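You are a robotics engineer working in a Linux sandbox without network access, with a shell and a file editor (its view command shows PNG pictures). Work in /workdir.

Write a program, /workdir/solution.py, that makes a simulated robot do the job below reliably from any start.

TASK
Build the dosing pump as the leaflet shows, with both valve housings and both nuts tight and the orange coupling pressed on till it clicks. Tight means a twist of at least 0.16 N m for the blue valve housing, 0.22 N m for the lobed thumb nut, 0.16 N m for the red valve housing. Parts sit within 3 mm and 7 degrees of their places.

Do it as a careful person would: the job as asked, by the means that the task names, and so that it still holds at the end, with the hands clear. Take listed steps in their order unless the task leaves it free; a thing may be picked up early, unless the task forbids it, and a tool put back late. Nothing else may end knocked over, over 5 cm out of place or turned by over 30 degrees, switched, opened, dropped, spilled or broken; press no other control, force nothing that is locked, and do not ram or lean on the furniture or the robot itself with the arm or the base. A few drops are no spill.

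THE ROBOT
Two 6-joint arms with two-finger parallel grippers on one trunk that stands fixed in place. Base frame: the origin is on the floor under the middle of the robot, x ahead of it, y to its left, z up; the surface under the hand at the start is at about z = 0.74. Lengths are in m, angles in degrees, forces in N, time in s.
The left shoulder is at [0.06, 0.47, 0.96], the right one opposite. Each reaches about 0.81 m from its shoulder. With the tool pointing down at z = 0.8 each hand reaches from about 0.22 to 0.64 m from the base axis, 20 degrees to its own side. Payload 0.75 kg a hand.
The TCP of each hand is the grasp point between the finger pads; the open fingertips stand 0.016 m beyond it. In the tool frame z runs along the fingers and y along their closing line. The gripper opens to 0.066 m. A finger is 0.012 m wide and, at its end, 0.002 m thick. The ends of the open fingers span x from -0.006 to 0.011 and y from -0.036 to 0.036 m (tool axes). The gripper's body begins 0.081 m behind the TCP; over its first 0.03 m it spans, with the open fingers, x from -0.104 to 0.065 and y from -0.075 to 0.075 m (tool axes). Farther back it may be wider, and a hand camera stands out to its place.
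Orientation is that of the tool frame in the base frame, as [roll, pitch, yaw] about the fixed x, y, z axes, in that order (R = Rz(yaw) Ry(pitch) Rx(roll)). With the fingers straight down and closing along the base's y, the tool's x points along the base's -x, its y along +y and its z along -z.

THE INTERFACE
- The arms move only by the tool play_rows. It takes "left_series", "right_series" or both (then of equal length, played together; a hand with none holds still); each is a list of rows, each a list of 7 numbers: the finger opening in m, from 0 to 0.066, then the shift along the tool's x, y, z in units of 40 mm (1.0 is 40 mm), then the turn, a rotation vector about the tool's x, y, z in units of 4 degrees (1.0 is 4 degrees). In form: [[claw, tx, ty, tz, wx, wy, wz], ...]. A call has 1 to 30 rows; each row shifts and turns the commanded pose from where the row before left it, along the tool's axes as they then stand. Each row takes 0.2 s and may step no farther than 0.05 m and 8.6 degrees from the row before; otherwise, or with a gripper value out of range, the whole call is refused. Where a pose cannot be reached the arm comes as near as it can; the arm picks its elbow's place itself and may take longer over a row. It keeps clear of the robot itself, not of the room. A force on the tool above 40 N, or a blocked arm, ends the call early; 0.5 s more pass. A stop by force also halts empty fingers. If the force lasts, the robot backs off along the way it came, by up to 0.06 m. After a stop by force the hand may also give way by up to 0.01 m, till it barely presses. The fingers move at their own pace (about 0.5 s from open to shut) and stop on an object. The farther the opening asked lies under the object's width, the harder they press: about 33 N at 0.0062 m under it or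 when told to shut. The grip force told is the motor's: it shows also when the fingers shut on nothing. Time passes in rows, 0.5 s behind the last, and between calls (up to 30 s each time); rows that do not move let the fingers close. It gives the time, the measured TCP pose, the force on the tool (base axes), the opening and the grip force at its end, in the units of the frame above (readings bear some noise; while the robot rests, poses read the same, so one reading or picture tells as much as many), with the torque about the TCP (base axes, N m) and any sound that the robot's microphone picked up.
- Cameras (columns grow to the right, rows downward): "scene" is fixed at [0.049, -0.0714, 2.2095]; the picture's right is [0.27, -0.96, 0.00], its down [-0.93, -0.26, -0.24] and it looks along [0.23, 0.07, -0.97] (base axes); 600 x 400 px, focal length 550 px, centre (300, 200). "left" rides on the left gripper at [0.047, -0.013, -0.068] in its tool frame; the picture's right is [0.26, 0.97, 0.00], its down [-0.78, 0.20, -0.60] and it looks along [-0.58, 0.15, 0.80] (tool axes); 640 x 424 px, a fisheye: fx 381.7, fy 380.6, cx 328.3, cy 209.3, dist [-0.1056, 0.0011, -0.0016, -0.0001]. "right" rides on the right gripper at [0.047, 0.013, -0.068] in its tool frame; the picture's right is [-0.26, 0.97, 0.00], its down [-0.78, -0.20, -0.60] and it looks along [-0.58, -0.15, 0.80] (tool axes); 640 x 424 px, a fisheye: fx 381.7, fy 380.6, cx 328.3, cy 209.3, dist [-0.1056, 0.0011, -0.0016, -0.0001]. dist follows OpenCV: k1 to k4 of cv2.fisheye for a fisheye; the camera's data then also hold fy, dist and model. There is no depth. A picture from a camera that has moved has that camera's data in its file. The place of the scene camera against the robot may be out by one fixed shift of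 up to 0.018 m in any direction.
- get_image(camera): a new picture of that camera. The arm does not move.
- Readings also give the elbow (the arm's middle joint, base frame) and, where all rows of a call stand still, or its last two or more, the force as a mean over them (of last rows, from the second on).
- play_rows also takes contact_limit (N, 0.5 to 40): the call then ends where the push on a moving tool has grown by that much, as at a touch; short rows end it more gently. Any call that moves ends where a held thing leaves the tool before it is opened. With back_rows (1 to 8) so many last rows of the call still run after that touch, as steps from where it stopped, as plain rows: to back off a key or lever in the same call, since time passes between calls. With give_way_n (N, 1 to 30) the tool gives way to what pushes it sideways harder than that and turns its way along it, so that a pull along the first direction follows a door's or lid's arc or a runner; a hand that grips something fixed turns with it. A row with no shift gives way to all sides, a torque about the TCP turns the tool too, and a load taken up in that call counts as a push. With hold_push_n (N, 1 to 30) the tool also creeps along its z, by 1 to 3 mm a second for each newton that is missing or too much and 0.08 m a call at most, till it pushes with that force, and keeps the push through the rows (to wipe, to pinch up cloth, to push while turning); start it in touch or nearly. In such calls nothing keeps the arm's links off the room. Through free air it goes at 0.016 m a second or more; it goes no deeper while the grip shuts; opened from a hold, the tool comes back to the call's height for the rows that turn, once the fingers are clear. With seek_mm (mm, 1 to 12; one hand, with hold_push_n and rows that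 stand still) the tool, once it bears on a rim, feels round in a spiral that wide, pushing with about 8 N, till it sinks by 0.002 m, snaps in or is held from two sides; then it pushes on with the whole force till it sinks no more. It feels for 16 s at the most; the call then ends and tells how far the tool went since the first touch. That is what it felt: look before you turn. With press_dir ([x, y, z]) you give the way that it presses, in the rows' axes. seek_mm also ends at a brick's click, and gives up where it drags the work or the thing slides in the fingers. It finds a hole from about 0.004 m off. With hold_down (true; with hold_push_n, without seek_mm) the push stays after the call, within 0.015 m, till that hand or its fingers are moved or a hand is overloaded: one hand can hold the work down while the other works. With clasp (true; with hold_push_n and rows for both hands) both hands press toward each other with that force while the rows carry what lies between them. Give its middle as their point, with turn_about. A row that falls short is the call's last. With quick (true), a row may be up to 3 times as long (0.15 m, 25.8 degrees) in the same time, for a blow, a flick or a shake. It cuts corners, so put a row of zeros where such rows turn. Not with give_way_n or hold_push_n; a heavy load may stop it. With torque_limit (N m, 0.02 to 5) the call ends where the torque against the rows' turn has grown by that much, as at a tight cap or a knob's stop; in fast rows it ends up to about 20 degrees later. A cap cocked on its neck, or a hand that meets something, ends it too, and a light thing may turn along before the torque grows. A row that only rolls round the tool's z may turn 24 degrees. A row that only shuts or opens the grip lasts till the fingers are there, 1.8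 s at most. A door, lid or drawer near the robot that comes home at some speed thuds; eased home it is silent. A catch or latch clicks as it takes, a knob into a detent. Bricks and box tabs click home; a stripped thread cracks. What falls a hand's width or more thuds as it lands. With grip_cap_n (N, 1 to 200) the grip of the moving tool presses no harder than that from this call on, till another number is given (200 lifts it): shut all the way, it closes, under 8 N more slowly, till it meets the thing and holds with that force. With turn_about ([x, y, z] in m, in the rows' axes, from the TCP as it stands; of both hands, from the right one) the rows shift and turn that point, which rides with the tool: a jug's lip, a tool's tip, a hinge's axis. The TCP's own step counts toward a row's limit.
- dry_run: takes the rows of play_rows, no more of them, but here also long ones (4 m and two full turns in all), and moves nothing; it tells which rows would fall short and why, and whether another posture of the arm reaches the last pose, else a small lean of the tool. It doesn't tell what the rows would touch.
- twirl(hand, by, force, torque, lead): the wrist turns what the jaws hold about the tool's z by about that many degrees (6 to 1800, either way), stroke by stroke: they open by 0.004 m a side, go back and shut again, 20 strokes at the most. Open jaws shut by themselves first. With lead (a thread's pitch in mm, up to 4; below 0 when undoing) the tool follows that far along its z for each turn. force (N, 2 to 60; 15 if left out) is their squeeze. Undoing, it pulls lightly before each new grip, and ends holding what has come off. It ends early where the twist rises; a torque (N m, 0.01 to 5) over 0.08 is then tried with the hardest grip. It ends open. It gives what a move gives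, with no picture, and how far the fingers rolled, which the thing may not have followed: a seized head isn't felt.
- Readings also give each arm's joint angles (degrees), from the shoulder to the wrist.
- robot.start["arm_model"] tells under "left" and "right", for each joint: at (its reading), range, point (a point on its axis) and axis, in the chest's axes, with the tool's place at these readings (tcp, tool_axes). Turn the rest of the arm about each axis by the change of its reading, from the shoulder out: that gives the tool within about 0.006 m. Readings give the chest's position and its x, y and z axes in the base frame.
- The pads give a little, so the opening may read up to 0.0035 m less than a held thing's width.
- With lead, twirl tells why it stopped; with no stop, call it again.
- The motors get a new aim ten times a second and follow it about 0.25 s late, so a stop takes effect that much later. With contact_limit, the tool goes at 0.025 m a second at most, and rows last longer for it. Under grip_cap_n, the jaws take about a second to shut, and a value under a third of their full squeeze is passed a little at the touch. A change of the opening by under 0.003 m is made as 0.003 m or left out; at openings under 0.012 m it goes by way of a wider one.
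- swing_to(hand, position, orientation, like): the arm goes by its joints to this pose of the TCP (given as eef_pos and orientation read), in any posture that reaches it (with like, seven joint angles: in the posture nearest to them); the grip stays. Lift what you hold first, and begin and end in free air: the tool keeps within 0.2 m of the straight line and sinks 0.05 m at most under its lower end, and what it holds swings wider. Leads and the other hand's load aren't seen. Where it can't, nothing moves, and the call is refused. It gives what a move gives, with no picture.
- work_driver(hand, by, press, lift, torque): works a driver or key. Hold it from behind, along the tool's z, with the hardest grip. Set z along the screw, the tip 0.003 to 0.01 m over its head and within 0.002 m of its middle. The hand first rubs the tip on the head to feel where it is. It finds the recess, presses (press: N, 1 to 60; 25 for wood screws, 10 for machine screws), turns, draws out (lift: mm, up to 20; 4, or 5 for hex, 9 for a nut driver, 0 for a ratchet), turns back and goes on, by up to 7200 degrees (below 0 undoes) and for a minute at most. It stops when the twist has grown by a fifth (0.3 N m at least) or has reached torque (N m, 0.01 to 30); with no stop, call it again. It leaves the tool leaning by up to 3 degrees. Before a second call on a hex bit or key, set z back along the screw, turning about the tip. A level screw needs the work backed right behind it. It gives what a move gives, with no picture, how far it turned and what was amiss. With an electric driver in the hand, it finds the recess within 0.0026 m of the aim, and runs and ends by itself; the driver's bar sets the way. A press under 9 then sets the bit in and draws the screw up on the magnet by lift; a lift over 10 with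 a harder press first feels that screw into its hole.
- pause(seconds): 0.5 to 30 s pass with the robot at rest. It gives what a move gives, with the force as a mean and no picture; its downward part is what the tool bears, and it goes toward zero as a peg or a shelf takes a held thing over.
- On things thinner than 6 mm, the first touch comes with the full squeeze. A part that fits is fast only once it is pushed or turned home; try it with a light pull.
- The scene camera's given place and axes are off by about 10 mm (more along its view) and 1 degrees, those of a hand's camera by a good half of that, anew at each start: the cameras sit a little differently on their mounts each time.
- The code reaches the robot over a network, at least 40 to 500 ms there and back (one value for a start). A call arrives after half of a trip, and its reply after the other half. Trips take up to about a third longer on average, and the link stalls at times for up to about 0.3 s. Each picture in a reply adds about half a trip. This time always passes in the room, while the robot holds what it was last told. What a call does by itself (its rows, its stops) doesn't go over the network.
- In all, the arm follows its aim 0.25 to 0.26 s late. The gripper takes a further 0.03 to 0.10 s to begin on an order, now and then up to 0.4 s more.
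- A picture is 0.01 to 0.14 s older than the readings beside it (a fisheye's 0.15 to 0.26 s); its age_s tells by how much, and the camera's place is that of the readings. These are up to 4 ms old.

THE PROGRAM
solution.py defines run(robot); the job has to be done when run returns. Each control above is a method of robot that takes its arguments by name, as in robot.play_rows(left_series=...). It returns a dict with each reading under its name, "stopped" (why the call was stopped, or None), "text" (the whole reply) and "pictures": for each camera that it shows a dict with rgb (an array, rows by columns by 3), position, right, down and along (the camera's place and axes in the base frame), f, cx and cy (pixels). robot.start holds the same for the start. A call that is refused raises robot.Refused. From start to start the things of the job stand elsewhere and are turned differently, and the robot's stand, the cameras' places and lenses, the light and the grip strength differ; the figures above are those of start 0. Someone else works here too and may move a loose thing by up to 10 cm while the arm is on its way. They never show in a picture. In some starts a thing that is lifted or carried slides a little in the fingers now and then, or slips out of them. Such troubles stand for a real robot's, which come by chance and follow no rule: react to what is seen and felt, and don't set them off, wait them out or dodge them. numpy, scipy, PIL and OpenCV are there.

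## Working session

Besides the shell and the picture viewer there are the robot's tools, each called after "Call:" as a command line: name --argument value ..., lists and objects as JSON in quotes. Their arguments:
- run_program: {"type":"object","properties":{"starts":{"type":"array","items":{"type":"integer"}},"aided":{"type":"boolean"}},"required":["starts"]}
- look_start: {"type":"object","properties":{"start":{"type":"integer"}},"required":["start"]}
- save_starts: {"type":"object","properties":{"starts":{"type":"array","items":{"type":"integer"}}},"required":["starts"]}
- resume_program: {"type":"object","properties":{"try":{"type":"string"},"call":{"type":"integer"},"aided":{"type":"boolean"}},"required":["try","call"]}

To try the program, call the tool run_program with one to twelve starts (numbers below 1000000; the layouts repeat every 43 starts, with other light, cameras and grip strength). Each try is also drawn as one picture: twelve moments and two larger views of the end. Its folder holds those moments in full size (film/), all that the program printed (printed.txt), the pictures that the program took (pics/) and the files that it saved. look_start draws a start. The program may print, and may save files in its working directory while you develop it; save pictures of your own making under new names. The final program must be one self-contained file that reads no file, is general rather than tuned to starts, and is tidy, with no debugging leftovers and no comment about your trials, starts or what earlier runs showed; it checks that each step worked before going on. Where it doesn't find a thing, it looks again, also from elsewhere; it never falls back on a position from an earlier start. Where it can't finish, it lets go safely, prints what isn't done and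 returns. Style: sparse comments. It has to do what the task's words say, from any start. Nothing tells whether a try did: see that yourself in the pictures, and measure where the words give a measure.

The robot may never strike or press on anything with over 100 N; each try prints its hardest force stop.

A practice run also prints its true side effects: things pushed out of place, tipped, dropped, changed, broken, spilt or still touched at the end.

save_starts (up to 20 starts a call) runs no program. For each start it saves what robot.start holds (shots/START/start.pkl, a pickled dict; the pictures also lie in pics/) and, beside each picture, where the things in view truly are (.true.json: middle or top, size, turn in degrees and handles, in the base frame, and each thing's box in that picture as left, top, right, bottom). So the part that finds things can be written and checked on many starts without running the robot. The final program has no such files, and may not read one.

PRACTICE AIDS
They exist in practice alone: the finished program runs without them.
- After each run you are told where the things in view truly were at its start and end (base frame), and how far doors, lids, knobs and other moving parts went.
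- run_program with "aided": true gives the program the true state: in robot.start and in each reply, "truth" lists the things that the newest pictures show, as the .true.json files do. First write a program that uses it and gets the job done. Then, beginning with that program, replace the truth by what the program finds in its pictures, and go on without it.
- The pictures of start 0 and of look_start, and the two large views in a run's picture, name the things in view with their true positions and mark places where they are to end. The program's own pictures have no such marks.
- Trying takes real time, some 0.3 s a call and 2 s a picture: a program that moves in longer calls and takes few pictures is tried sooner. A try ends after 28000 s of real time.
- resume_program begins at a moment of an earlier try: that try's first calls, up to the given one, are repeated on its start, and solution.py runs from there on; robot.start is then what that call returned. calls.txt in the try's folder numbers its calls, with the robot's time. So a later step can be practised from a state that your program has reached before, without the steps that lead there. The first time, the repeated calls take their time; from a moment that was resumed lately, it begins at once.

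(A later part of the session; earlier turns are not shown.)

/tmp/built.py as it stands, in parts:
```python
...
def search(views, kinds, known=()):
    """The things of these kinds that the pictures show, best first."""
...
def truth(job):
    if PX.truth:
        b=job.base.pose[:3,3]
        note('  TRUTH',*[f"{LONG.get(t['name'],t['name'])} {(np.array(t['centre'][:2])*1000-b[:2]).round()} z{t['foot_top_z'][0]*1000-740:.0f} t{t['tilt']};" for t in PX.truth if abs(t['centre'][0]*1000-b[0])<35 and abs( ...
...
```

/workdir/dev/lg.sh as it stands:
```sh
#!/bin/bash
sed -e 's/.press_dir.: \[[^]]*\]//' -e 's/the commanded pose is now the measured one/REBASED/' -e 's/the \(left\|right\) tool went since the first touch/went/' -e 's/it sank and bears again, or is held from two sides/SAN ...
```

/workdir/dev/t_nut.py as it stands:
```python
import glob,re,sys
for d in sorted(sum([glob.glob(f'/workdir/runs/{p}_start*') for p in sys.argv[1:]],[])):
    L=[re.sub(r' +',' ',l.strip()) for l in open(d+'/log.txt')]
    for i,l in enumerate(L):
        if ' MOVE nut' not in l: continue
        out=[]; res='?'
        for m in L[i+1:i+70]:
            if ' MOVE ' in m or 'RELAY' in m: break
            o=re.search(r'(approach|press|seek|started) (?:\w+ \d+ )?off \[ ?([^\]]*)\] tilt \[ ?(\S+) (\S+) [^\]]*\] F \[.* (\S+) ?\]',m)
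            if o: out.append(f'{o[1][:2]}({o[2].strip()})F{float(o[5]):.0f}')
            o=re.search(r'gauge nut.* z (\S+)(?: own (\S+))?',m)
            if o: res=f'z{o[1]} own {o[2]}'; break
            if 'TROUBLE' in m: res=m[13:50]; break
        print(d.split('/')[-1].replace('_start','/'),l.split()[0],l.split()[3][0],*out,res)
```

View /workdir/runs/049_start91/film.png

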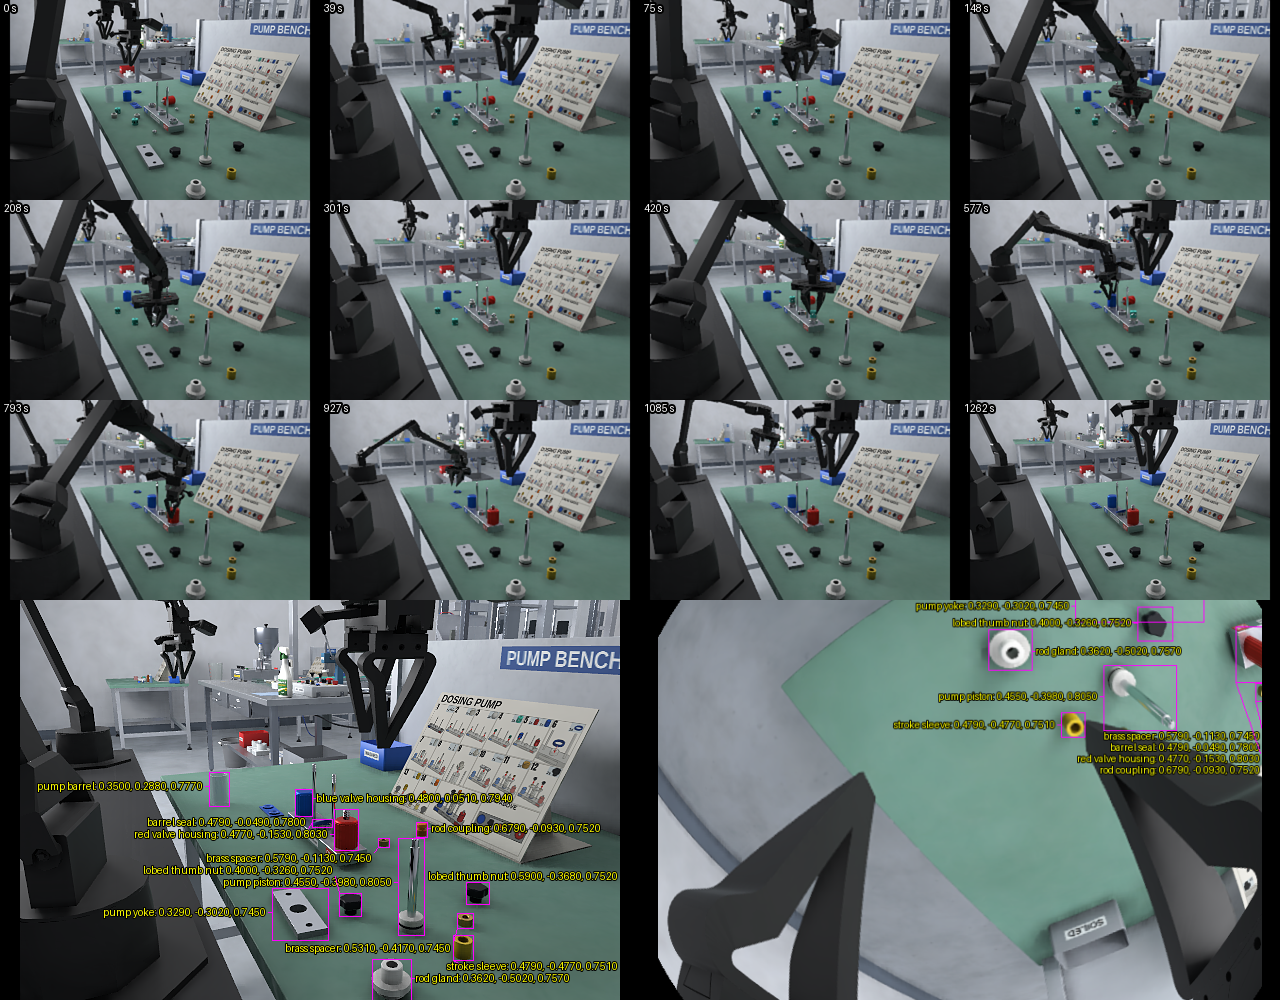

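```bash
cd /workdir; dev/lg.sh 049_start147 190 | awk '$1>=1100 && $1<=1200' | grep -v -e 'approach [0-9]' | head -90; for r in 141:687 146:758 99:303 99:271; do echo == $r; dev/lg.sh 049_start${r%:*} 170 | awk -v n=${r#*:} '$1>=n-8 && $1<=n+40' | head -12; done
```

```text
1101   tighten 96.2 [-8.5  7.3  0.6] [ 0.09 -0.18  0.27] 32.6
1102   tighten 99.4 [-7.3  7.7 -0.3] [ 0.04 -0.18  0.35] 32.6
1106   base support 0.71 n 1201 [-0.3  0.4 -0.2] z 0.2 yaw -1.1
1114   tighten 4.2 [  6.8 -11.4  -0.1] [0.35 0.04 0.3 ] 32.3
1115   tighten 8.1 [  6.8 -10.2   0. ] [0.01 0.18 0.29] 32.6
1116   tighten 12.2 [ 5.5 -9.  -0.5] [0.33 0.05 0.33] 32.6
1117   tighten 16.3 [  6.6 -10.4   0.1] [0.33 0.08 0.35] 32.6
1118   tighten 20.5 [ 0.8 -3.2 -5.6] [ 0.23 -0.27  0.35] 32.6
1119   tighten 24.5 [ 3.5 -8.1 -3.2] [0.39 0.   0.38] 33.0
1120   tighten 28.4 [-6.2  5.   0.2] [ 0.19 -0.15  0.38] 33.0
1121   tighten 32.4 [-8.3  8.7 -0.4] [ 0.11 -0.19  0.31] 33.0
1122   tighten 36.5 [-9.1 10.3 -0.8] [ 0.14 -0.19  0.3 ] 33.0
1123   tighten 41.0 [-8.1  9.6 -2.3] [ 0.12 -0.27  0.26] 32.6
1124   tighten 45.0 [-7.   6.5 -0.1] [ 0.07 -0.07  0.33] 32.6
1125   tighten 49.2 [-10.3  10.7  -1.1] [ 0.09 -0.2   0.34] 32.6
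1126   tighten 53.1 [-10.5  11.3  -0.8] [ 0.13 -0.16  0.36] 33.0
1127   tighten 57.7 [-12.2  12.9  -1.2] [ 0.14 -0.37  0.27] 32.3
1128   tighten 61.9 [-12.2  13.1  -0.8] [ 0.06 -0.12  0.28] 32.3
1129   tighten 66.1 [-11.   11.8  -2.6] [ 0.08 -0.18  0.31] 32.0
1130   tighten 71.2 [-11.9  13.5  -1.3] [ 0.   -0.28  0.08] 31.4
1131   tighten 76.0 [-12.4  12.5  -3.6] [ 0.03 -0.21  0.19] 30.7
1132     >> {} stop3: the held thing left the tool; REBASED
1136   base support 0.12 n 454 [-0.4 -0.1  0. ] z 0.3 yaw -1.4
1145   tighten 3.9 [  1.  -10.2   0.2] [0.2  0.15 0.  ] 29.4
1146   tighten 6.3 [-7.2  4.9  1.6] [0.29 0.38 0.17] 28.8
1147   tighten 8.6 [-8.4  4.8  0.3] [0.28 0.43 0.13] 28.5
1148   tighten 10.8 [-6.7  3.2 -0.1] [0.25 0.42 0.15] 27.8
1149   tighten 13.3 [-19.1  21.2   0.2] [-0.14  0.16  0.04] 27.5
1150   tighten 15.8 [-17.7  20.1  -0.3] [-0.12  0.25 -0.01] 26.9
1151   tighten 18.5 [-17.6  21.7   0.6] [ 0.01  0.19 -0.12] 25.0
1152     >> {} stop3: the held thing left the tool; REBASED
1156   base support 0.04 n 18 [ 2.5 -0.9 -0.2] z 0.1 yaw -1.1
1166   base support 0.00 n 0 [ 0.   0.  -0.2] z 0.0 yaw -1.1
1166   gauge nut support 0.01 [ 0.  0. -2.] z 137.3 own 0.00
1170   base support 0.24 n 24 [-10.9  -1.1  -0.2] z 0.0 yaw -2.4
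1170   gauge nut support 0.14 [-0.7  0.1 -1.6] z 137.7 own 0.25
1173   base support 0.27 n 12 [-8.2 10.2 -0.4] z -0.1 yaw -1.3
1173   gauge nut support 0.12 [ 0.1  0.1 -0.5] z 138.8 own 0.18
1173 TROUBLE the nut is not in its place
1182   found nut 3 [300.  37. 757.] score 0.38 False
1191   ways 90/-148 0.00 0.00; 0/0 0.00 0.00; 64/0 0.00 0.00; 64/40 0.00 0.00; 64/80 0.00 0.00;
1194   found nut 4 [300.  37. 757.] score 0.38 True
1197   found nut 5 [300.  37. 757.] score 0.38 True
== 141:687
 680   approach 7 [-0.4 -1.2 -0.6 -0.   0.1 -0.1]
 682   shut 41.4 32.9 support 0.91 [-0.5  0.2] [ 4.8 -0.4 13.7]
 685   hold 41.4 n 433 support 1.00 fav 0.33 [-0.1  0.  -0. ] [-0.  -0.6 -0. ] est lean 0.3 foot [ 319.1 -145.7  765.8]
 685   short 0
 687     >> {} heard: thud | stop7: the held thing left the tool; REBASED
 687 TROUBLE the arm was stopped on its way
 696   found yoke 1 [ 324. -127.  745.] score 0.79 False
 696 MOVE yoke right cost 6.4 at [ 325. -128.  745.] to [ 431. -106.  858.]
 699   look yoke support 1.00 patch 0.83 [-0.2  0.1] tilt 15 [ 51.  26. 111.  10.  29. -27.]
 703   approach 5 [ 0.5  1.  -0.6  0.1 -0.2 -0.1]
 705   shut 41.4 32.5 support 0.92 [0.8 0.9] [ 3.5 -0.4 15.4]
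 708   hold 41.4 n 444 support 1.00 fav 0.33 [-0.1  0.  -0. ] [ 0.  -0.6  0. ] est lean 0.6 foot [ 326.3 -127.7  766.5]
== 146:758
 751   approach 6 [ 0.2 -0.4  0.6  0.  -0.  -0.1]
 753   shut 41.2 33.0 support 0.96 [-0.3  0.3] [ 4.5  0.5 11.8]
 756   hold 41.2 n 389 support 1.00 fav 0.33 [-0.1  0.6  0.1] [ 0.  -0.6  0. ] est lean 0.4 foot [ 526.6 -221.8  766.9]
 758     >> {} stop5: the held thing left the tool; REBASED
 758 TROUBLE the arm was stopped on its way
 767   found yoke 1 [ 531. -219.  745.] score 0.80 False
 767 RELAY yoke right cost 13.1 at [ 530. -220.  745.] to [342.  28. 740.] lean 0
 770   look yoke support 0.99 patch 0.80 [-0.3  0.8] tilt 0 [ 27.  48.  66.   1.  66. -12.]
 774   approach 5 [ 0.7 -0.  -0.3  0.1 -0.2  0. ]
 776   shut 41.2 33.2 support 0.97 [0.2 0.5] [ 5.1  0.5 13.4]
 779   hold 41.2 n 382 support 1.00 fav 0.33 [-0.1  0.6  0. ] [ 0.  -0.4  0. ] est lean 0.5 foot [ 530.  -218.   766.8]
 782   hold 41.2 n 382 support 0.98 fav 0.33 [-0.1  0.4  0.1] [ 0.  -0.2  0. ] est lean 1.3 foot [347.8  26.9 767.1]
== 99:303
 297   approach 6 [ 0.   0.   0.2  0.1  0.3 -0.1]
 299   shut 41.4 22.5 support 0.72 [0.4 0.6] [-0.   0.5 11.2]
 301   hold 41.4 n 255 support 0.98 fav 0.33 [-0.1  0.3 -0. ] [ 0.  -0.3 -0. ] est lean 0.4 foot [299.6 283.6 763.5]
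 301   short 0
 303     >> {} stop5: the held thing left the tool; REBASED
 303 TROUBLE the arm was stopped on its way
 318   found blue 3 [365. 223. 765.] score 0.75 False
 327   ways 0/27 0.79 0.56; 180/-144 0.55 0.52; 90/-39 0.18 0.39; 90/-148 0.19 0.37; 90/32 0.19 0.37;
 327 MOVE blue left cost 6.9 at [366. 223. 765.] to [429.  97. 775.]
 330   look blue support 0.79 patch 0.53 [-0.1 -0.1] tilt 8 [-40.  17. 115.   5.  41.  -4.]
 335   approach 6 [-0.1  0.3  0.2  0.4  0.2  0.2]
 337   shut 41.1 22.5 support 0.73 [0.3 1.4] [ 0.9  0.5 11.3]
== 99:271
 267   approach 8 [-0.7  1.2 -0.1  0.1  0.3  0.1]
 269   shut 41.4 21.6 support 0.73 [0.5 0.7] [ 1.   0.5 12.1]
 270     >> {} stop3: the held thing left the tool; REBASED
 271 TROUBLE the blue housing is not in the fingers
 280   found blue 1 [303. 283. 765.] score 0.87 False
 289   ways 0/13 0.74 0.90; 180/155 0.47 0.90; 90/4 0.18 0.64; 90/174 0.15 0.63; 90/81 0.17 0.53;
 289 MOVE blue left cost 7.1 at [302. 283. 765.] to [429.  97. 775.]
 292   look blue support 0.77 patch 0.93 [ 0.  -0.1] tilt 7 [-39.   5. 135.   5.  34.  -3.]
 297   approach 6 [ 0.   0.   0.2  0.1  0.3 -0.1]
 299   shut 41.4 22.5 support 0.72 [0.4 0.6] [-0.   0.5 11.2]
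 301   hold 41.4 n 255 support 0.98 fav 0.33 [-0.1  0.3 -0. ] [ 0.  -0.3 -0. ] est lean 0.4 foot [299.6 283.6 763.5]
 301   short 0
```

```bash
cd /workdir; dev/lg.sh 049_start147 150 | awk '$1>=1030 && $1<=1103' | grep -v -e 'approach [0-9]' | head -70; python3 - <<'E'
import json
for l in open('/workdir/runs/049_start147/truth.jsonl'):
    n,t,T=json.loads(l)
    if 1040<n<1175 and T: print(n,[(x['name'][:12],[round(v*1000,1) for v in x['centre']],x.get('turned',x.get('yaw',x.get('turn')))) for x in T if x['name'] in('pump yoke','lobed thumb nut')])
E
```

```text
1032   stroke 100 [-12.3  11.2  -2.1] [-0.25 -0.48  0.09] 32.6
1036   base support 0.71 n 1083 [-0.8  0.3 -0.1] z 0.3 yaw -0.7
1041   stroke 100 [-11.6  11.7  -3.1] [-0.18 -0.57  0.07] 32.6
1045   base support 0.73 n 1193 [-0.   0.2  0.1] z 0.4 yaw -0.7
1050   stroke 101 [-11.4  12.7  -1.5] [-0.13 -0.49  0.08] 32.6
1054   base support 0.73 n 1134 [-0.  -0.2 -0.1] z 0.3 yaw -0.7
1058   stroke 101 [-8.3  8.4 -3.7] [-0.1  -0.47  0.11] 32.6
1062   base support 0.73 n 1177 [-0.1  0.1 -0. ] z 0.3 yaw -0.7
1064   stroke 100 [-8.8  8.8 -0.4] [-0.23 -0.59  0.08] 32.3
1068   base support 0.73 n 1194 [ 0.1 -0.1 -0.1] z 0.2 yaw -0.7
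1071   stroke 100 [-10.5  12.   -0.3] [-0.25 -0.54  0.06] 32.6
1075   base support 0.72 n 1171 [-0.  0. -0.] z 0.2 yaw -0.9
1081   stroke 101 [-8.6  7.1  0.7] [-0.15 -0.67  0.11] 32.6
1085   base support 0.73 n 1238 [-0.7 -0.1  0.1] z 0.2 yaw -1.0
1087   stroke 100 [-9.4  9.2  0.3] [-0.09 -0.35  0.06] 32.3
1091   base support 0.74 n 1245 [0.2 0.1 0.2] z 0.4 yaw -1.1
1099     >> {'torque_limit': 0.25} stop13: the torque grew by the amount asked; REBASED
1099   stroke 94 [ 7.1 -6.3  8.4] [ 0.26  0.43 -0.26] 32.6
1101   tighten 96.2 [-8.5  7.3  0.6] [ 0.09 -0.18  0.27] 32.6
1102   tighten 99.4 [-7.3  7.7 -0.3] [ 0.04 -0.18  0.35] 32.6
1045 [('pump yoke', [429.0, 48.0, 863.0], -91.0), ('lobed thumb ', [430.0, 96.0, 892.0], -128.0)]
1054 [('pump yoke', [429.0, 48.0, 863.0], -91.0), ('lobed thumb ', [430.0, 96.0, 892.0], -128.0)]
1062 [('pump yoke', [429.0, 48.0, 863.0], -91.0), ('lobed thumb ', [430.0, 96.0, 892.0], -128.0)]
1068 [('pump yoke', [429.0, 48.0, 863.0], -91.0), ('lobed thumb ', [430.0, 96.0, 892.0], -128.0)]
1075 [('pump yoke', [428.0, 48.0, 863.0], -91.0), ('lobed thumb ', [430.0, 96.0, 892.0], -128.0)]
1085 [('pump yoke', [428.0, 48.0, 863.0], -91.0), ('lobed thumb ', [429.0, 96.0, 892.0], -128.0)]
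1091 [('pump yoke', [428.0, 47.0, 863.0], -91.0), ('lobed thumb ', [429.0, 96.0, 892.0], -128.0)]
1106 [('pump yoke', [428.0, 47.0, 863.0], -91.0), ('lobed thumb ', [429.0, 96.0, 892.0], -126.0)]
1136 [('pump yoke', [400.0, 38.0, 863.0], -74.0), ('lobed thumb ', [387.0, 85.0, 892.0], -97.0)]
1156 [('pump yoke', [403.0, 20.0, 863.0], -68.0), ('lobed thumb ', [385.0, 65.0, 892.0], -87.0)]
1166 [('pump yoke', [403.0, 20.0, 863.0], -68.0), ('lobed thumb ', [385.0, 65.0, 892.0], -87.0)]
1170 [('pump yoke', [403.0, 20.0, 863.0], -68.0), ('lobed thumb ', [385.0, 65.0, 892.0], -87.0)]
1173 [('pump yoke', [403.0, 20.0, 863.0], -68.0), ('lobed thumb ', [385.0, 65.0, 892.0], -87.0)]
```

```bash
cd /workdir; cat > dev/t_tw.py <<'E'
import glob,re,sys
for d in sorted(sum([glob.glob(f'/workdir/runs/{p}_start*') for p in sys.argv[1:]],[])):
    kind=None; seq=[]; free=[]; yaws=[]; print(d[-12:])
    for l in open(d+'/log.txt'):
        m=re.search(r'MOVE (\w+)',l)
        if m: kind=m[1]
        m=re.search(r'stroke (-?\d+) \[[^\]]*\] \[([^\]]*)\]',l)
        if m: free.append(float(m[2].split()[2]))
        m=re.search(r'tighten (\S+) \[[^\]]*\] \[([^\]]*)\]',l)
        if m: seq.append(round(100*float(m[2].split()[2])))
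        m=re.search(r'base support (\S+) .* yaw (\S+)',l)
        if m and float(m[1])>0.42: yaws.append(float(m[2]))
        m=re.search(r'tight (True|False) after (\d+)',l)
        if m:
            if seq: print('  ',kind,m[1],m[2],'free %.2f'%(sorted(free)[len(free)//2] if free else 0),'yaw',yaws[-1:],*seq[-16:],f'({len(seq)})')
            seq=[];free=[]
E
python3 dev/t_tw.py 049
```

```text
049_start129
   blue True 1081 free 0.08 yaw [-0.3] 29 58 (2)
   red True 1082 free 0.04 yaw [-0.5] 68 (1)
   nut True 2362 free 0.09 yaw [-1.1] 37 38 49 38 45 41 49 45 45 38 46 49 47 49 46 51 (25)
   nut True 1979 free -0.22 yaw [-0.5] 36 29 38 36 41 42 38 34 36 36 39 40 43 47 47 50 (58)
   nut True 2365 free 0.00 yaw [-0.5] 50 (1)
049_start132
   blue True 1085 free 0.09 yaw [-0.1] 66 (1)
   red True 1117 free 0.02 yaw [-0.7] 38 55 (2)
   nut True 2299 free 0.10 yaw [-0.3] 34 34 35 37 35 44 42 52 (8)
   nut True 2037 free 0.18 yaw [-0.7] 34 35 44 34 41 35 35 31 41 37 33 33 45 41 45 50 (19)
   nut True 2302 free 0.00 yaw [-0.6] 60 (1)
049_start135
   blue True 1085 free 0.08 yaw [-0.3] 66 (1)
   red True 1096 free 0.02 yaw [-0.7] 72 (1)
   nut True 2512 free 0.10 yaw [-0.8] 38 43 39 43 43 40 42 36 44 54 (10)
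   nut True 2075 free -0.16 yaw [-0.9] 33 32 33 42 40 42 41 38 38 41 41 43 48 48 47 50 (68)
   nut True 2522 free 0.00 yaw [-0.8] 49 42 73 (3)
049_start138
   blue True 1161 free 0.08 yaw [0.5] 78 (1)
   red True 1083 free 0.04 yaw [0.5] 41 58 (2)
   nut True 2488 free 0.04 yaw [0.6] 36 34 37 33 37 37 42 41 40 45 43 46 35 45 49 50 (20)
   nut True 1994 free -0.22 yaw [0.8] 25 30 30 35 30 35 38 31 38 34 35 42 38 39 39 50 (52)
   nut True 2498 free 0.00 yaw [0.4] 31 40 52 (3)
049_start141
   blue True 1083 free 0.07 yaw [-0.5] 70 (1)
   red True 1082 free 0.03 yaw [-1.0] 33 31 57 (3)
   nut True 2409 free 0.06 yaw [-1.0] 25 33 36 39 34 37 35 39 37 37 40 43 47 43 46 51 (19)
   nut True 2034 free -0.20 yaw [-0.9] 35 35 36 38 43 41 46 46 46 42 41 46 46 46 44 55 (55)
   nut True 2412 free 0.00 yaw [-1.2] 53 (1)
049_start144
   blue True 1125 free 0.08 yaw [-0.1] 43 70 (2)
   red True 1101 free 0.05 yaw [-0.4] 68 (1)
   nut True 2323 free 0.10 yaw [0.7] 29 32 33 36 32 41 31 40 43 47 51 (11)
   nut True 2031 free -0.11 yaw [0.6] 36 30 36 37 36 40 36 38 39 41 37 44 48 41 42 52 (57)
   nut True 2326 free 0.00 yaw [0.6] 53 (1)
049_start146
   blue True 1082 free 0.07 yaw [0.0] 30 51 (2)
   red True 1081 free 0.05 yaw [0.3] 33 32 53 (3)
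   nut True 2340 free 0.11 yaw [0.1] 38 38 39 37 44 47 48 44 45 40 40 45 41 45 53 (15)
   nut True 2034 free -0.24 yaw [0.1] 37 47 41 41 47 42 48 23 40 45 15 24 7 46 48 51 (82)
   nut True 2343 free 0.00 yaw [0.0] 54 (1)
049_start147
   blue True 1109 free 0.06 yaw [0.1] 58 (1)
   red True 1083 free 0.04 yaw [-0.5] 66 (1)
/049_start87
   blue True 1231 free 0.08 yaw [0.2] 31 61 (2)
   red True 1118 free 0.03 yaw [-0.6] 31 34 16 17 50 (5)
   nut True 2491 free 0.10 yaw [-0.2] 27 31 27 25 39 33 28 41 44 42 42 47 42 41 53 (15)
   nut True 2112 free 0.19 yaw [-0.9] 46 39 30 40 46 46 41 38 39 47 44 40 35 48 42 56 (60)
   nut True 2495 free 0.00 yaw [-1.0] 51 (1)
/049_start91
   blue True 1099 free 0.07 yaw [-0.1] 65 (1)
   red True 1083 free 0.02 yaw [-0.9] 48 (1)
/049_start93
   blue True 1093 free 0.07 yaw [-0.2] 31 31 58 (3)
   red True 1093 free 0.03 yaw [-1.8] 35 34 34 46 (4)
   nut True 2330 free 0.09 yaw [-1.8] 24 32 40 38 36 34 41 36 39 39 47 52 (12)
   nut True 2000 free 0.20 yaw [-1.5] 25 23 17 31 32 36 37 41 41 40 40 43 47 48 44 50 (22)
   nut True 2340 free 0.00 yaw [-2.0] 28 31 52 (3)
/049_start99
   blue True 1081 free 0.06 yaw [-0.5] 49 (1)
   red True 1090 free 0.06 yaw [-0.4] 26 34 54 (3)
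   nut True 2367 free 0.05 yaw [-0.3] 36 40 40 41 39 42 45 40 40 41 42 44 43 49 49 54 (22)
   nut True 2373 free -0.17 yaw [-0.8] 19 21 18 18 19 22 17 24 25 21 22 23 19 21 37 50 (71)
   nut True 2102 free -0.30 yaw [-1.0] 38 36 41 44 42 45 42 44 40 48 41 48 45 46 47 51 (77)
   nut True 2376 free 0.00 yaw [-1.0] 70 (1)
```

```bash
cd /workdir; cat src/c_vision.py
```

```text
# ---------------------------------------------------------------- pictures

def against_mat(rgb):
    """Log redness, blueness and brightness, each relative to the green mat near by."""
    log = np.log(cv2.GaussianBlur(rgb.astype(np.float32), (0, 0), 0.8) + 8)
    full = np.dstack([log[..., 0] - log[..., 1], log[..., 2] - log[..., 1], log[..., 1]])
    small = full[::4, ::4]
    u, v, w = small.transpose(2, 0, 1)
    green = (u < -0.1) & (u > -0.6) & (v < 0.12) & (v > -0.4) & (w > 3.9) & (u + v < -0.2)
    if green.sum() < 50:
        return full - np.float32([-0.3, -0.07, 5.1])
    usual = np.median(small[green], 0)
    mat = cv2.erode(np.float32(green & (length(small[..., :2] - usual[:2]) < 0.07)), np.ones((3, 3)))[..., None]
    both = np.dstack([small * mat, mat])
    near, far = cv2.GaussianBlur(both, (0, 0), 5), cv2.GaussianBlur(both, (0, 0), 18)
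    wide = (far[..., :3] + 1e-3 * usual) / (far[..., 3:] + 1e-3)
    local = (near[..., :3] + 0.02 * wide) / (near[..., 3:] + 0.02)
    return full - cv2.resize(np.float32(local), rgb.shape[1::-1])


def colours(rgb):
    u, v, w = against_mat(rgb).transpose(2, 0, 1)
    warm, dark = (u > 0.15) & (v < -0.2), (w < -0.85) & (abs(u - 0.2) < 0.3) & (abs(v - 0.15) < 0.3)
    return {'mat': (np.hypot(u, v) < 0.075) & (w > -0.85),
            'red': (u > 0.7) & (v > -0.3),
            'orange': warm & (u > 0.65) & (v < -0.3),
            'yellow': warm & (u <= 0.65),
            'blue': (v > 0.36) & (u < 0.08),
            'teal': (u < -0.2) & (abs(v) < 0.2),
            'dark': dark,
            'pale': (u > 0.065) & (u < 0.5) & (v > -0.15) & (v < 0.33) & ~dark}


class View:
    """A hand camera's picture with the readings that go with it."""

    def __init__(self, arm, picture):
        self.arm, self.joints, self.opening = arm, arm.joints, arm.opening
        self.read = camera_frame(picture) @ inv(arm.mount)
        self.f = np.array([picture['f'], picture['fy']])
        self.centre = np.array([picture['cx'], picture['cy']])
        self.dist = np.r_[np.asarray(picture['dist'])[::-1], 1]
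        self.rgb = picture['rgb']
        self.size = np.array(self.rgb.shape[1::-1])
        soft = cv2.GaussianBlur(self.rgb.astype(np.float32), (0, 0), 0.6)
        self.image = soft @ np.float32([[1 / 3, 1.8, 0], [1 / 3, -1.8, -1.8], [1 / 3, 0, 1.8]])
        self.colour = colours(self.rgb)
        self.settle()

    def locate(self):
        self.tool = self.arm.true_pose(self.read, self.joints)
        self.pose = self.tool @ self.arm.camera()
        self.eye = self.pose[:3, 3]

    def moved(self, tool):
        """The view as it would be from another pose of the tool, to tell what would show."""
        other = copy(self)
        other.pose = tool @ self.arm.camera()
        other.eye = other.pose[:3, 3]
        return other

    def settle(self):
        """Takes over the arm's present calibration."""
        self.locate()
        hidden = np.zeros(self.rgb.shape[:2], np.uint8)
        for side in (1, -1):
            for piece in FINGER:
                self.paint(hidden, apply(self.tool, on_finger(piece, side, self.opening)), bent=True)
        grow = 7 if self.arm.calibrated else 41
        self.hidden = cv2.dilate(hidden, np.ones((grow, grow), np.uint8)) > 0
        self.hidden |= ~self.within(np.mgrid[:self.size[0], :self.size[1]].T, 2)

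    def cover(self, bodies):
        for body in bodies:
            for prism in body.shape.prisms:
                P = apply(body.pose, prism.corners)
                if self.within(self.project(P)).any():
                    self.paint(self.hidden.view(np.uint8), P, bent=len(P) == 8)

    def project(self, P):
        Q = (P - self.eye) @ self.pose[:3, :3]
        r = length(Q[..., :2]) + 1e-9
        angle = np.minimum(np.arctan2(r, Q[..., 2]), 1.45)
        return Q[..., :2] * (angle * np.polyval(self.dist, angle ** 2) / r)[..., None] * self.f + self.centre

    def ground(self, uv, z):
        m = (np.asarray(uv, float) - self.centre) / self.f
        angle = bent = length(m) + 1e-9
        for _ in range(8):
            angle = bent / np.polyval(self.dist, angle ** 2)
        ray = np.concatenate([m * (np.sin(angle) / bent)[..., None], np.cos(angle)[..., None]], -1)
        ray = ray @ self.pose[:3, :3].T
        return self.eye + ray * ((z - self.eye[2]) / np.minimum(ray[..., 2], -0.05))[..., None]

    def paint(self, mask, P, origin=(0, 0), bent=False):
        if bent:
            P = (P[:, None, None] + (P[:, None] - P[:, None, None]) * np.linspace(0, 0.5, 3)[:, None]).reshape(-1, 3)
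        cv2.fillConvexPoly(mask, cv2.convexHull(np.int32((self.project(P) - origin) * 8)), 1, shift=3)

    def pick(self, mask, uv):
        i = np.clip(np.round(uv).astype(int), 0, self.size - 1)
        return mask[i[..., 1], i[..., 0]]

    def within(self, uv, border=5):
        return ((uv > border) & (uv < self.size - border)).all(-1) & (length((uv - self.centre) / self.f) < 0.88)

    def scale(self, p):
        """Millimetres per pixel at a point."""
        return length(p - self.eye) / self.f[0]

    def shows(self, P, others=()):
        uv = self.project(P)
        seen = self.within(uv) & ~self.pick(self.hidden, uv)
        for body in others:
            to = body.middle - self.eye
            near = length(cross(unit(P - self.eye), to)) < np.hypot(body.shape.radius, body.shape.height / 2) + 2
            near &= seen
            if near.any():
                back = inv(body.pose)
                eye, Q = apply(back, self.eye), apply(back, P[near])
                seen[near] = ~body.shape.hides(eye, Q + 2.5 * unit(eye - Q), 0.7)
        return seen

    @cached_property
    def to_edges(self):
        """For each of eight directions, how far each pixel is from an edge that runs across it."""
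        soft = cv2.GaussianBlur(self.image, (0, 0), 0.7)
        dx, dy = (cv2.Sobel(soft, -1, *order, scale=0.25) for order in ((1, 0), (0, 1)))
        ways = np.float32([(np.cos(a), np.sin(a)) for a in np.arange(8) * np.pi / 8])
        slopes = np.array([length(c * dx + s * dy) for c, s in ways])
        least, out = np.maximum(0.85 * slopes.max(0), 8), []
        for slope, way in zip(slopes, ways):
            beside = np.maximum(*(ndimage.shift(slope, sign * way[::-1], order=1) for sign in (1, -1)))
            out.append(cv2.distanceTransform(np.uint8(slope < np.maximum(least, beside)), cv2.DIST_L2, 3))
        return np.array(out)

    def across(self, P, along):
        """The normals in the picture of lines through these points."""
        return unit(self.project(P + 0.1 * along) - self.project(P))[:, ::-1] * [1, -1]

    def nearness(self, uv, normal, width):
        """How near each pixel is to an edge with that normal; neutral where the view is blocked."""
        way = np.round(np.arctan2(normal[:, 1], normal[:, 0]) * 8 / np.pi).astype(int) % 8
        u, v = np.clip(np.round(uv).astype(int), 0, self.size - 1).transpose(2, 0, 1)
        return np.where(self.hidden[v, u], 0.3, np.exp(-0.5 * (self.to_edges[way, v, u] / width) ** 2))

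    def seek_edges(self, P, along, reach):
        """For each point, the normal of its line in the picture, the nearest edge on it and its strength."""
        uv, normal = self.project(P), self.across(P, along)
        tangent = normal[:, ::-1] * [-1, 1]
        t = np.arange(-reach - 1.5, reach + 1.51, 0.5)
        profile = 0
        for aside in (-0.8, 0, 0.8):
            p = np.float32((uv + aside * tangent)[:, None] + t[:, None] * normal[:, None])
            profile = profile + cv2.remap(self.image, p[..., 0], p[..., 1], cv2.INTER_LINEAR) / 3
        slope, t = length(profile[:, 4:] - profile[:, :-4]), t[3:-3]
        peak = (slope[:, 1:-1] >= slope[:, :-2]) & (slope[:, 1:-1] > slope[:, 2:])
        worth = np.sqrt(slope[:, 1:-1]) * peak * np.exp(-0.7 * (t / reach) ** 2)
        i, j = np.arange(len(P)), worth.argmax(1)
        a, b, c = slope[i, j], slope[i, j + 1], slope[i, j + 2]
        off = t[j] + np.clip(0.25 * (a - c) / np.minimum(a - 2 * b + c, -1e-6), -0.5, 0.5)
        return normal, uv + off[:, None] * normal, b * peak[i, j]


def camera_frame(picture):
    u, _, v = np.linalg.svd(np.array([picture['right'], picture['down'], picture['along']]).T)
    return frame(np.array(picture['position']) * 1000, u @ v)


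class Sight:
    """The edges of one thing as found in one picture."""

    def __init__(self, view, pose, P, along, reach):
        self.view, self.expected = view, len(P)
        self.P, self.along, self.normal, self.found = P, along, P[:, :2], P[:, :2]
        if len(P):
            normal, found, strength = view.seek_edges(apply(pose, P), along @ pose[:3, :3].T, reach)
            good = strength > 7
            self.P, self.along, self.normal, self.found = P[good], along[good], normal[good], found[good]
        self.weight = np.ones(len(self.P))

    @classmethod
    def of(cls, view, body, reach, others=()):
        P, along = body.shape.outline(apply(inv(body.pose), view.eye), 3 * view.scale(body.middle))
        seen = view.shows(apply(body.pose, P), [b for b in others if b is not body])
        return cls(view, body.pose, P[seen], along[seen], reach)

    def miss(self, pose):
        return ((self.view.project(apply(pose, self.P)) - self.found) * self.normal).sum(1)

    def reweigh(self, pose, width):
        self.weight = 1 / (1 + (self.miss(pose) / width) ** 2) ** 2

    def support(self, pose):
        return (abs(self.miss(pose)) < 1.0).sum() / max(self.expected, 30)

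    def equations(self, pose):
        """Normal equations for a nudge of the thing."""
        P = apply(pose, self.P)
        uv = self.view.project(P + 0.05 * np.vstack([np.zeros(3), np.eye(3)])[:, None])
        slope = ((uv[1:] - uv[0]) * self.normal).sum(-1).T / 0.05
        J = np.hstack([slope, cross(P - pose[:3, 3], slope)])
        weighted = J.T * self.weight
        return weighted @ J, -weighted @ ((uv[0] - self.found) * self.normal).sum(1)


class Traced:
    """A thing's outline just as one picture shows it, free of the model's small faults."""

    def __init__(self, view, body, others):
        sight, self.height = Sight.of(view, body, 3, others), body.shape.height
        miss = sight.miss(body.pose)
        across = at_height(sight.normal, 0) @ view.pose[:3, :3].T @ body.pose[:3, :3]
        sight.P = sight.P + across
        P = sight.P - across * (1 + miss / (sight.miss(body.pose) - miss))[:, None]
        self.P, self.along = P[abs(miss) < 2.5], sight.along[abs(miss) < 2.5]

    def outline(self, eye, step):
        return self.P, self.along


def scan(view, body, others, spins, slides, width):
    """The poses, out of so many turns and a grid of slides, in which the thing's outline best meets the edges."""
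    P, along = body.shape.outline(apply(inv(body.pose), view.eye), 5 * view.scale(body.middle))
    P, along = apply(body.pose, P), along @ body.pose[:3, :3].T
    seen = np.flatnonzero(view.shows(P, others))
    if len(seen) < 10:
        return []
    P, along, flat = P[seen[::len(seen) // 250 + 1]], along[seen[::len(seen) // 250 + 1]], slides.reshape(-1, 3)
    score = np.array([view.nearness(view.project(apply(spin, P) + flat[:, None]),
                                    view.across(apply(spin, P), along @ spin[:3, :3].T), width).mean(1) for spin in spins])
    score = score.reshape(len(spins), *slides.shape[:2])
    peaks = np.flatnonzero(score == ndimage.maximum_filter(score, (3, 5, 5)))
    return [shifted(spins[i // len(flat)] @ body.pose, flat[i % len(flat)])
            for i in peaks[np.argsort(-score.flat[peaks])][:5]]


def fit(views, body, doubt, others=(), reaches=(6, 3, 2), hinge=None):
    """Moves the body onto its edges; doubt says how far it may be off along and about the hinge's axes."""
    start, A = body.pose, np.eye(6)
    if hinge is not None:
        A[:3, 3:] = cross(np.eye(3), hinge[:3, 3] - start[:3, 3]).T
        A = np.kron(np.eye(2), hinge[:3, :3].T) @ A
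    prior = A.T @ np.diag(1 / doubt ** 2) @ A
    for reach in reaches:
        sights = [Sight.of(view, body, reach, others) for view in views]
        for width in (reach, reach / 2, reach / 2.5):
            H, b = prior.copy(), prior @ gap(body.pose, start)
            for sight in sights:
                sight.reweigh(body.pose, width)
                dH, db = sight.equations(body.pose)
                trust = 1 / (1 + len(sight.P) / 60)
                H, b = H + trust * dH, b + trust * db
            body.pose = nudged(body.pose, np.linalg.solve(H, b))
    return sights


def match(view, body, others, doubt, span, turns=(0,)):
    """Seeks the thing within span of its pose; tells how well its edges agree, how many do, and its pose."""
    others, scale = [b for b in others if b is not body], view.scale(body.middle)

    def settled(pose, reaches):
        probe = Body(body.kind, pose, body.shape)
        sight = fit([view], probe, doubt, others, reaches)[0]
        moved = gap(body.pose, probe.pose)
        cost = 0.003 * length(moved[:2]) + (body.kind == 'base') * abs(moved[5]) * 22 / np.sqrt(len(sight.P) + 1)
        return sight.support(probe.pose) - cost, len(sight.P), probe.pose

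    step = max(2.5 * scale, span / 14)
    line = np.arange(-int(span / step), int(span / step) + 1) * step
    poses = scan(view, body, others, [swung(np.eye(4), body.middle, a) for a in turns],
                 np.array([[(x, y, 0) for y in line] for x in line]), max(2.0, 0.6 * step / scale))
    best = max((settled(pose, (6, 4, 2.5)) for pose in [body.pose] + poses), key=front)
    steps = 1.4 * np.array([(1, 0, 0), (-1, 0, 0), (0, 1, 0), (0, -1, 0)])
    return max([best] + [settled(shifted(best[2], step), (3, 2.5)) for step in steps], key=front)


def track(view, body, others, hinge, most):
    """A held thing's pose: as before, unless the edges that tell two poses apart show that it slid or tipped."""
    P, along, tips = body.shape.P, body.shape.along, body.kind != 'ball'

    def settled(pose, doubt):
        probe = Body(body.kind, pose, body.shape)
        return fit([view], probe, np.array(doubt), others, (5, 3, 2.5), hinge)[0].support(probe.pose), probe.pose

    def edges(pose):
        Q = apply(pose, P)
        uv, normal = view.project(Q), view.across(Q, along @ pose[:3, :3].T)
        return uv, normal, view.shows(Q, others), view.nearness(uv[None], normal, 1.5)[0]

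    def favour(pose):
        (uv, normal, seen, near), (uv1, _, seen1, near1) = edges(stay), edges(pose)
        telling = seen & seen1 & (abs(((uv1 - uv) * normal).sum(1)) > 2.5)
        return (near1 - near)[telling].sum() / (telling.sum() + 20)

    support, stay = settled(body.pose, [0.2, 0.3, 0.4, 0.003, 0.01, 0.003])
    spins = [hinge @ frame(R=rot_y(tip * DEG)) @ inv(hinge) for tip in (range(-24, 25, 2) if tips else [0])]
    poses = scan(view, body, others, spins, np.arange(4, -most, -1.0)[:, None, None] * UP, 2.5)
    found = [settled(pose, [0.4, 0.3, 2, 0.004, 0.05 if tips else 0.004, 0.004]) for pose in poses]
    return max([(0.33, support, stay)] + [(favour(pose), s, pose) for s, pose in found if s > support], key=front)
```

```bash
cd /workdir; cat > dev/t_slip.py <<'E'
import glob,re,sys,json
for d in sorted(glob.glob('/workdir/runs/0[34]*_start*')):
    try: L=open(d+'/log.txt').read().split('\n')
    except: continue
    kind=None
    for i,l in enumerate(L):
        m=re.search(r'(MOVE|RELAY) (\w+) .* at \[(.*)\] to \[([^\]]*)\]',l)
        if m: kind=m[2]; way=(m[1],m[3].split()[:2],m[4].split()[:2])
        if 'left the tool' in l and not any('tighten' in x or 'stroke' in x for x in L[i-2:i+2]):
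            nxt=next((x for x in L[i+1:] if re.search('MOVE|RELAY|to be seen|CHECKPOINT',x)),'END')
            print(d[14:],kind,*way[1],'->',*way[2],re.search(r'row \d+',l)[0] if 'row' in l else '','thud' in l,'|',L[i-1][5:30].strip(),'|',nxt[5:75])
E
python3 dev/t_slip.py; ls -d runs/0[34]*_start* | wc -l; python3 - <<'E'
import glob,re
import numpy as np
S=[]
for d in glob.glob('/workdir/runs/04[69]_start*'):
    L=open(d+'/log.txt').read().split('\n')
    for i,l in enumerate(L[:-3]):
        m=re.search(r'base support (\S+) n (\d+)',l)
        if m and 'approach' in L[i+1] and ('stroke' in L[i+2] or 'tighten' in L[i+2]): S.append((float(m[1]),int(m[2]),d[-12:],l[:5]))
print(len(S),[s for s in S if s[0]<0.42+12/(s[1]+1)])
E
```

```text
034_start1 red 369. 277. -> 254. 60. row 1 False | shut 41.4 22.3 support | RELAY red left cost 16.6 [-70.37 -29.  ] at [369. 283. 761.] to [254. 
039_start15 yoke 278. -198. -> 435. -50. row 1 False | press off [ 5.6  0.1 19 | 
040_start13 spacer 347. 65. -> 428. 41. row 4 False | shut 19.0 19.9 support | MOVE spacer left cost 7.3 at [350.  65. 746.] to [428.  41. 869.]
040_start13 spacer 347. 65. -> 428. 41. row 1 False | TROUBLE the spacer is not | MOVE spacer left cost 7.3 at [350.  65. 746.] to [428.  41. 869.]
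041_start45 red 239. 124. -> 383. -152. row 5 False | short 0 | RELAY red left cost 17.7 at [232. 333. 761.] to [238. 124. 740.] lean 
043_start54 None 416. 299. -> 366. 220. row 1 False | hold 42.6 n 350 support | CHECKPOINT zbarrel t 117.8 clock 17:22:14 cpu 25
043_start56 spacer 237. -124. -> 230. 110. row 1 False | shut 18.6 19.6 support | CHECKPOINT zspacer t 482.6 clock 17:27:29 cpu 77
046_start90 blue 337. 46. -> 482. 100. row 1 False | shut 40.7 25.3 support | MOVE blue left cost 6.4 at [338.  45. 765.] to [482. 100. 775.]
049_start141 yoke 321. -145. -> 431. -106. row 7 True | short 0 | MOVE yoke right cost 6.4 at [ 325. -128.  745.] to [ 431. -106.  858.]
049_start146 yoke 528. -222. -> 342. 28. row 5 False | hold 41.2 n 389 support | RELAY yoke right cost 13.1 at [ 530. -220.  745.] to [342.  28. 740.] 
049_start91 seal 535. 406. -> 481. -51. row 26 True | short 0 | TROUBLE no seal is to be seen
049_start99 blue 304. 282. -> 429. 97. row 3 False | shut 41.4 21.6 support | MOVE blue left cost 7.1 at [302. 283. 765.] to [429.  97. 775.]
049_start99 blue 302. 283. -> 429. 97. row 5 False | short 0 | MOVE blue left cost 6.9 at [366. 223. 765.] to [429.  97. 775.]
104
960 [(0.47, 83, '049_start135', '1027 '), (0.12, 454, '049_start147', '1136 ')]
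```

```bash
cd /workdir; grep -l crack runs/04*/log.txt; python3 dev/t_rim.py 049; dev/lg.sh 049_start99 170 | awk '$1>=1290 && $1<=1325' | head -40; python3 dev/t_nut.py 049 | tail -30
```

```text
seat      24 rim 10 | in: start [-0.87 -0.04] end [1.01 0.12] sd [0.82 0.38] | rim: start [-0.6   0.36] end [1.23 0.31] seek [0.9  0.32] 10
cage      24 rim 5 | in: start [-0.91  0.11] end [1.12 0.31] sd [1.04 0.38] | rim: start [-0.39  0.09] end [2.47 0.12] seek [ 2.6  -0.44] 4
blue      12 rim 2 | in: start [-1.13 -0.08] end [0.69 0.14] sd [0.39 0.43] | rim: start [-0.96  0.77] end [-0.08  0.43] seek [-1.65 -0.08] 2
red       12 rim 2 | in: start [-0.84 -0.2 ] end [0.91 0.04] sd [0.72 0.86] | rim: start [-0.76 -0.32] end [-0.    0.08] seek [0.52 1.05] 2
barrel    11 rim 5 | in: start [-1.17 -0.01] end [ 2.05 -0.73] sd [0.74 0.47] | rim: start [-0.31 -0.21] end [ 2.72 -0.43] seek [ 3.72 -2.75] 4
piston    11 rim 2 | in: start [-0.74 -0.26] end [ 1.53 -0.06] sd [1.27 0.34] | rim: start [ 0.09 -0.74] end [ 3.97 -1.01] seek [ 9.01 -4.23] 2
gland     11 rim 0 | in: start [-0.81  0.  ] end [ 1.93 -0.04] sd [0.86 0.64] | rim: start  end  seek  0
yoke      11 rim 3 | in: start [-0.66 -0.12] end [1.01 0.01] sd [1.32 0.34] | rim: start [-1.16 -0.08] end [0.68 0.04] seek [1.9  0.31] 3
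spacer    23 rim 2 | in: start [-0.73  0.03] end [0.95 0.22] sd [0.75 0.38] | rim: start [-0.85  0.19] end [1.67 0.36] seek [-0.32 -0.11] 2
sleeve    10 rim 0 | in: start [-0.96 -0.  ] end [1.19 0.19] sd [0.66 0.86] | rim: start  end  seek  0
coupling  10 rim 4 | in: start [-1.   -0.11] end [1.45 0.45] sd [0.54 0.29] | rim: start [-0.8   0.11] end [1.25 0.04] seek [-0.01 -0.05] 2
nut       16 rim 0 | in: start [-0.79  0.22] end [0.67 0.4 ] sd [1.37 0.69] | rim: start  end  seek  0
radial -3 -0.6 109 rim 0.19      tangential -3 -0.6 12 rim 0.17 
radial -0.6 -0.2 36 rim 0.22      tangential -0.6 -0.2 39 rim 0.10 
radial -0.2 0.2 6 rim 0.33      tangential -0.2 0.2 57 rim 0.25 
radial 0.2 0.6 5 rim 0.60      tangential 0.2 0.6 34 rim 0.29 
radial 0.6 3 3 rim 0.33      tangential 0.6 3 17 rim 0.29 
1292     >> {} right hand out of reach, approached as far as the arm can: row 9 (row 9: joint 6 at its end (1 is at the shoulder); short by 0.001 m and 5.0 degrees)
1292   approach 2 [   0.2    1.4  -24.9  -13.     4.3 -174.5]
1299     >> {} right hand out of reach, approached as far as the arm can: row 1 (row 1: joint 6 at its end (1 is at the shoulder); short by 0.005 m and 8.0 degrees)
1299   approach 1 [ -13.3    3.2  -57.1   -3.9    8.  -106.4]
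1303     >> {} right hand out of reach, approached as far as the arm can: row 1 (row 1: joint 6 at its end (1 is at the shoulder); short by 0.005 m and 8.0 degrees)
1303   approach 1 [ -10.9    5.3  -82.9   -3.6   10.1 -106.4]
1310   base support 0.72 n 317 [-1.7 -1.4 -1. ] z 0.2 yaw -0.9
1310   gauge nut support 0.61 [0.6 0.1 1.9] z 141.4 own 0.84
1310 TROUBLE the fingers did not get round the nut
1312     >> {} stop17: the arm was blocked; REBASED
1316   strokes left 7.2 10.94422973933228 175.0
1317   base support 0.72 n 641 [-0.8  0.1  0.1] z 0.3 yaw -0.8
1320   approach 4 [ 0.6  0.9 -0.3 -0.6 -0.3 -0.1]
1323   tighten 3.4 [  6.8 -10.3  -4.5] [ 0.01 -0.01  0.37] 32.6
1324   tighten 6.2 [ 5.1 -8.6 -2.4] [0.03 0.01 0.5 ] 32.6
049/129 776 r ap(-0.9 -0.3 5.2)F1 pr(-1.1 0.5 1.7)F12 st(0.6 -3.1 -0.4)F2 z148.4 own 0.84
049/129 888 r ap(-0.8 -1.2 5.1)F2 pr(-0.1 -0.8 -1.)F12 st(1.6 0.5 -1.8)F6 z146.5 own 0.89
049/132 791 r ap(-0.5 -0.8 1.4)F0 st(-0. 1.3 0.7)F5 z144.7 own 0.82
049/132 944 l ap(0. 0.4 3.)F2 st(-0.1 -0.2 -0.7)F5 z144.2 own 0.81
049/135 843 r ap(0.2 -0.3 4.1)F3 pr(3.3 0.9 0.8)F8 ap(-0.5 0. 5.3)F1 pr(0.8 1.6 1.8)F11 st(-0.9 2.2 1.5)F7 ap(-1.1 -1.4 5.5)F2 pr(1.5 1. 1.9)F12 st(-0.2 2.6 0.4)F5 z146.1 own 0.81
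049/135 981 r ap(-1. -1.1 1.5)F1 st(-0.1 0.3 -0.5)F6 z147.1 own 0.85
049/138 899 r ap(-0.6 -1. 4.5)F0 pr(0.8 -0.6 0.4)F15 st(2.8 -0.1 -0.5)F2 z142.9 own 0.86
049/138 1011 r ap(-0.9 -0.2 4.3)F1 pr(0.5 -0.8 -0.2)F10 st(2.3 -1.6 -0.9)F4 z145.7 own 0.85
049/141 782 r ap(-0.1 -0.7 5.1)F2 pr(1.4 0.4 0.4)F10 st(0.6 1.2 -0.2)F11 z143.7 own 0.83
049/141 883 r ap(-0.4 -0.3 3.2)F-0 pr(1.4 -0. 0.9)F13 st(0.7 0.3 -0.2)F1 z146.6 own 0.86
049/144 817 r ap(-0.9 -0.3 3.9)F2 pr(-0. 0.5 2.)F4 st(1.4 -2.3 0.7)F8 z146.1 own 0.79
049/144 929 l ap(0.5 1.2 3.6)F1 pr(0.1 -0.2 0.8)F11 st(0.3 -0.3 -0.2)F7 z146.2 own 0.85
049/146 885 l ap(-0.4 1.2 5.1)F1 pr(1.1 -0.9 0.)F16 st(0.2 -2. -1.)F6 z145.6 own 0.83
049/146 1001 r ap(-0.9 -1.4 2.3)F8 st(3.6 -0.4 2.1)F4 z146.0 own 0.87
049/147 763 l ap(-0.8 0.5 5.5)F2 pr(-0.2 -0.3 0.1)F13 st(0.2 0.1 -0.1)F2 z146.3 own 0.85
049/147 876 r ap(-0. -1.3 3.)F3 pr(1.3 2. -0.1)F13 st(0.1 0.7 -0.9)F5 z142.8 own 0.81
049/87 1035 r ap(-0.9 -0.8 1.9)F1 st(4.8 -0.8 0.5)F5 z146.3 own 0.88
049/87 1247 l ap(0.7 0.2 3.6)F0 pr(3.3 -2.2 1.1)F10 ap(-0.4 1.2 5.5)F-1 pr(1.3 -1.1 0.2)F14 st(0.3 -0.3 -1.)F4 z146.5 own 0.87
049/93 898 r ap(-0.9 -1.1 5.1)F1 pr(0.4 -1.2 0.7)F13 st(1.6 0.9 -0.5)F6 z146.1 own 0.83
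049/93 1011 l ap(-0.5 -0.3 2.4)F2 st(0.7 -0.7 -0.5)F5 z144.7 own 0.87
049/99 921 r ap(-1.2 -0.5 5.3)F2 pr(0.1 -1. -0.3)F9 st(1.2 -0.6 -0.9)F1 z146.2 own 0.84
049/99 1027 r ap(0.3 -0.9 4.6)F-0 pr(-0.3 -0.9 -0.1)F4 st(0.2 -0.1 -0.7)F6 z146.0 own 0.87
```

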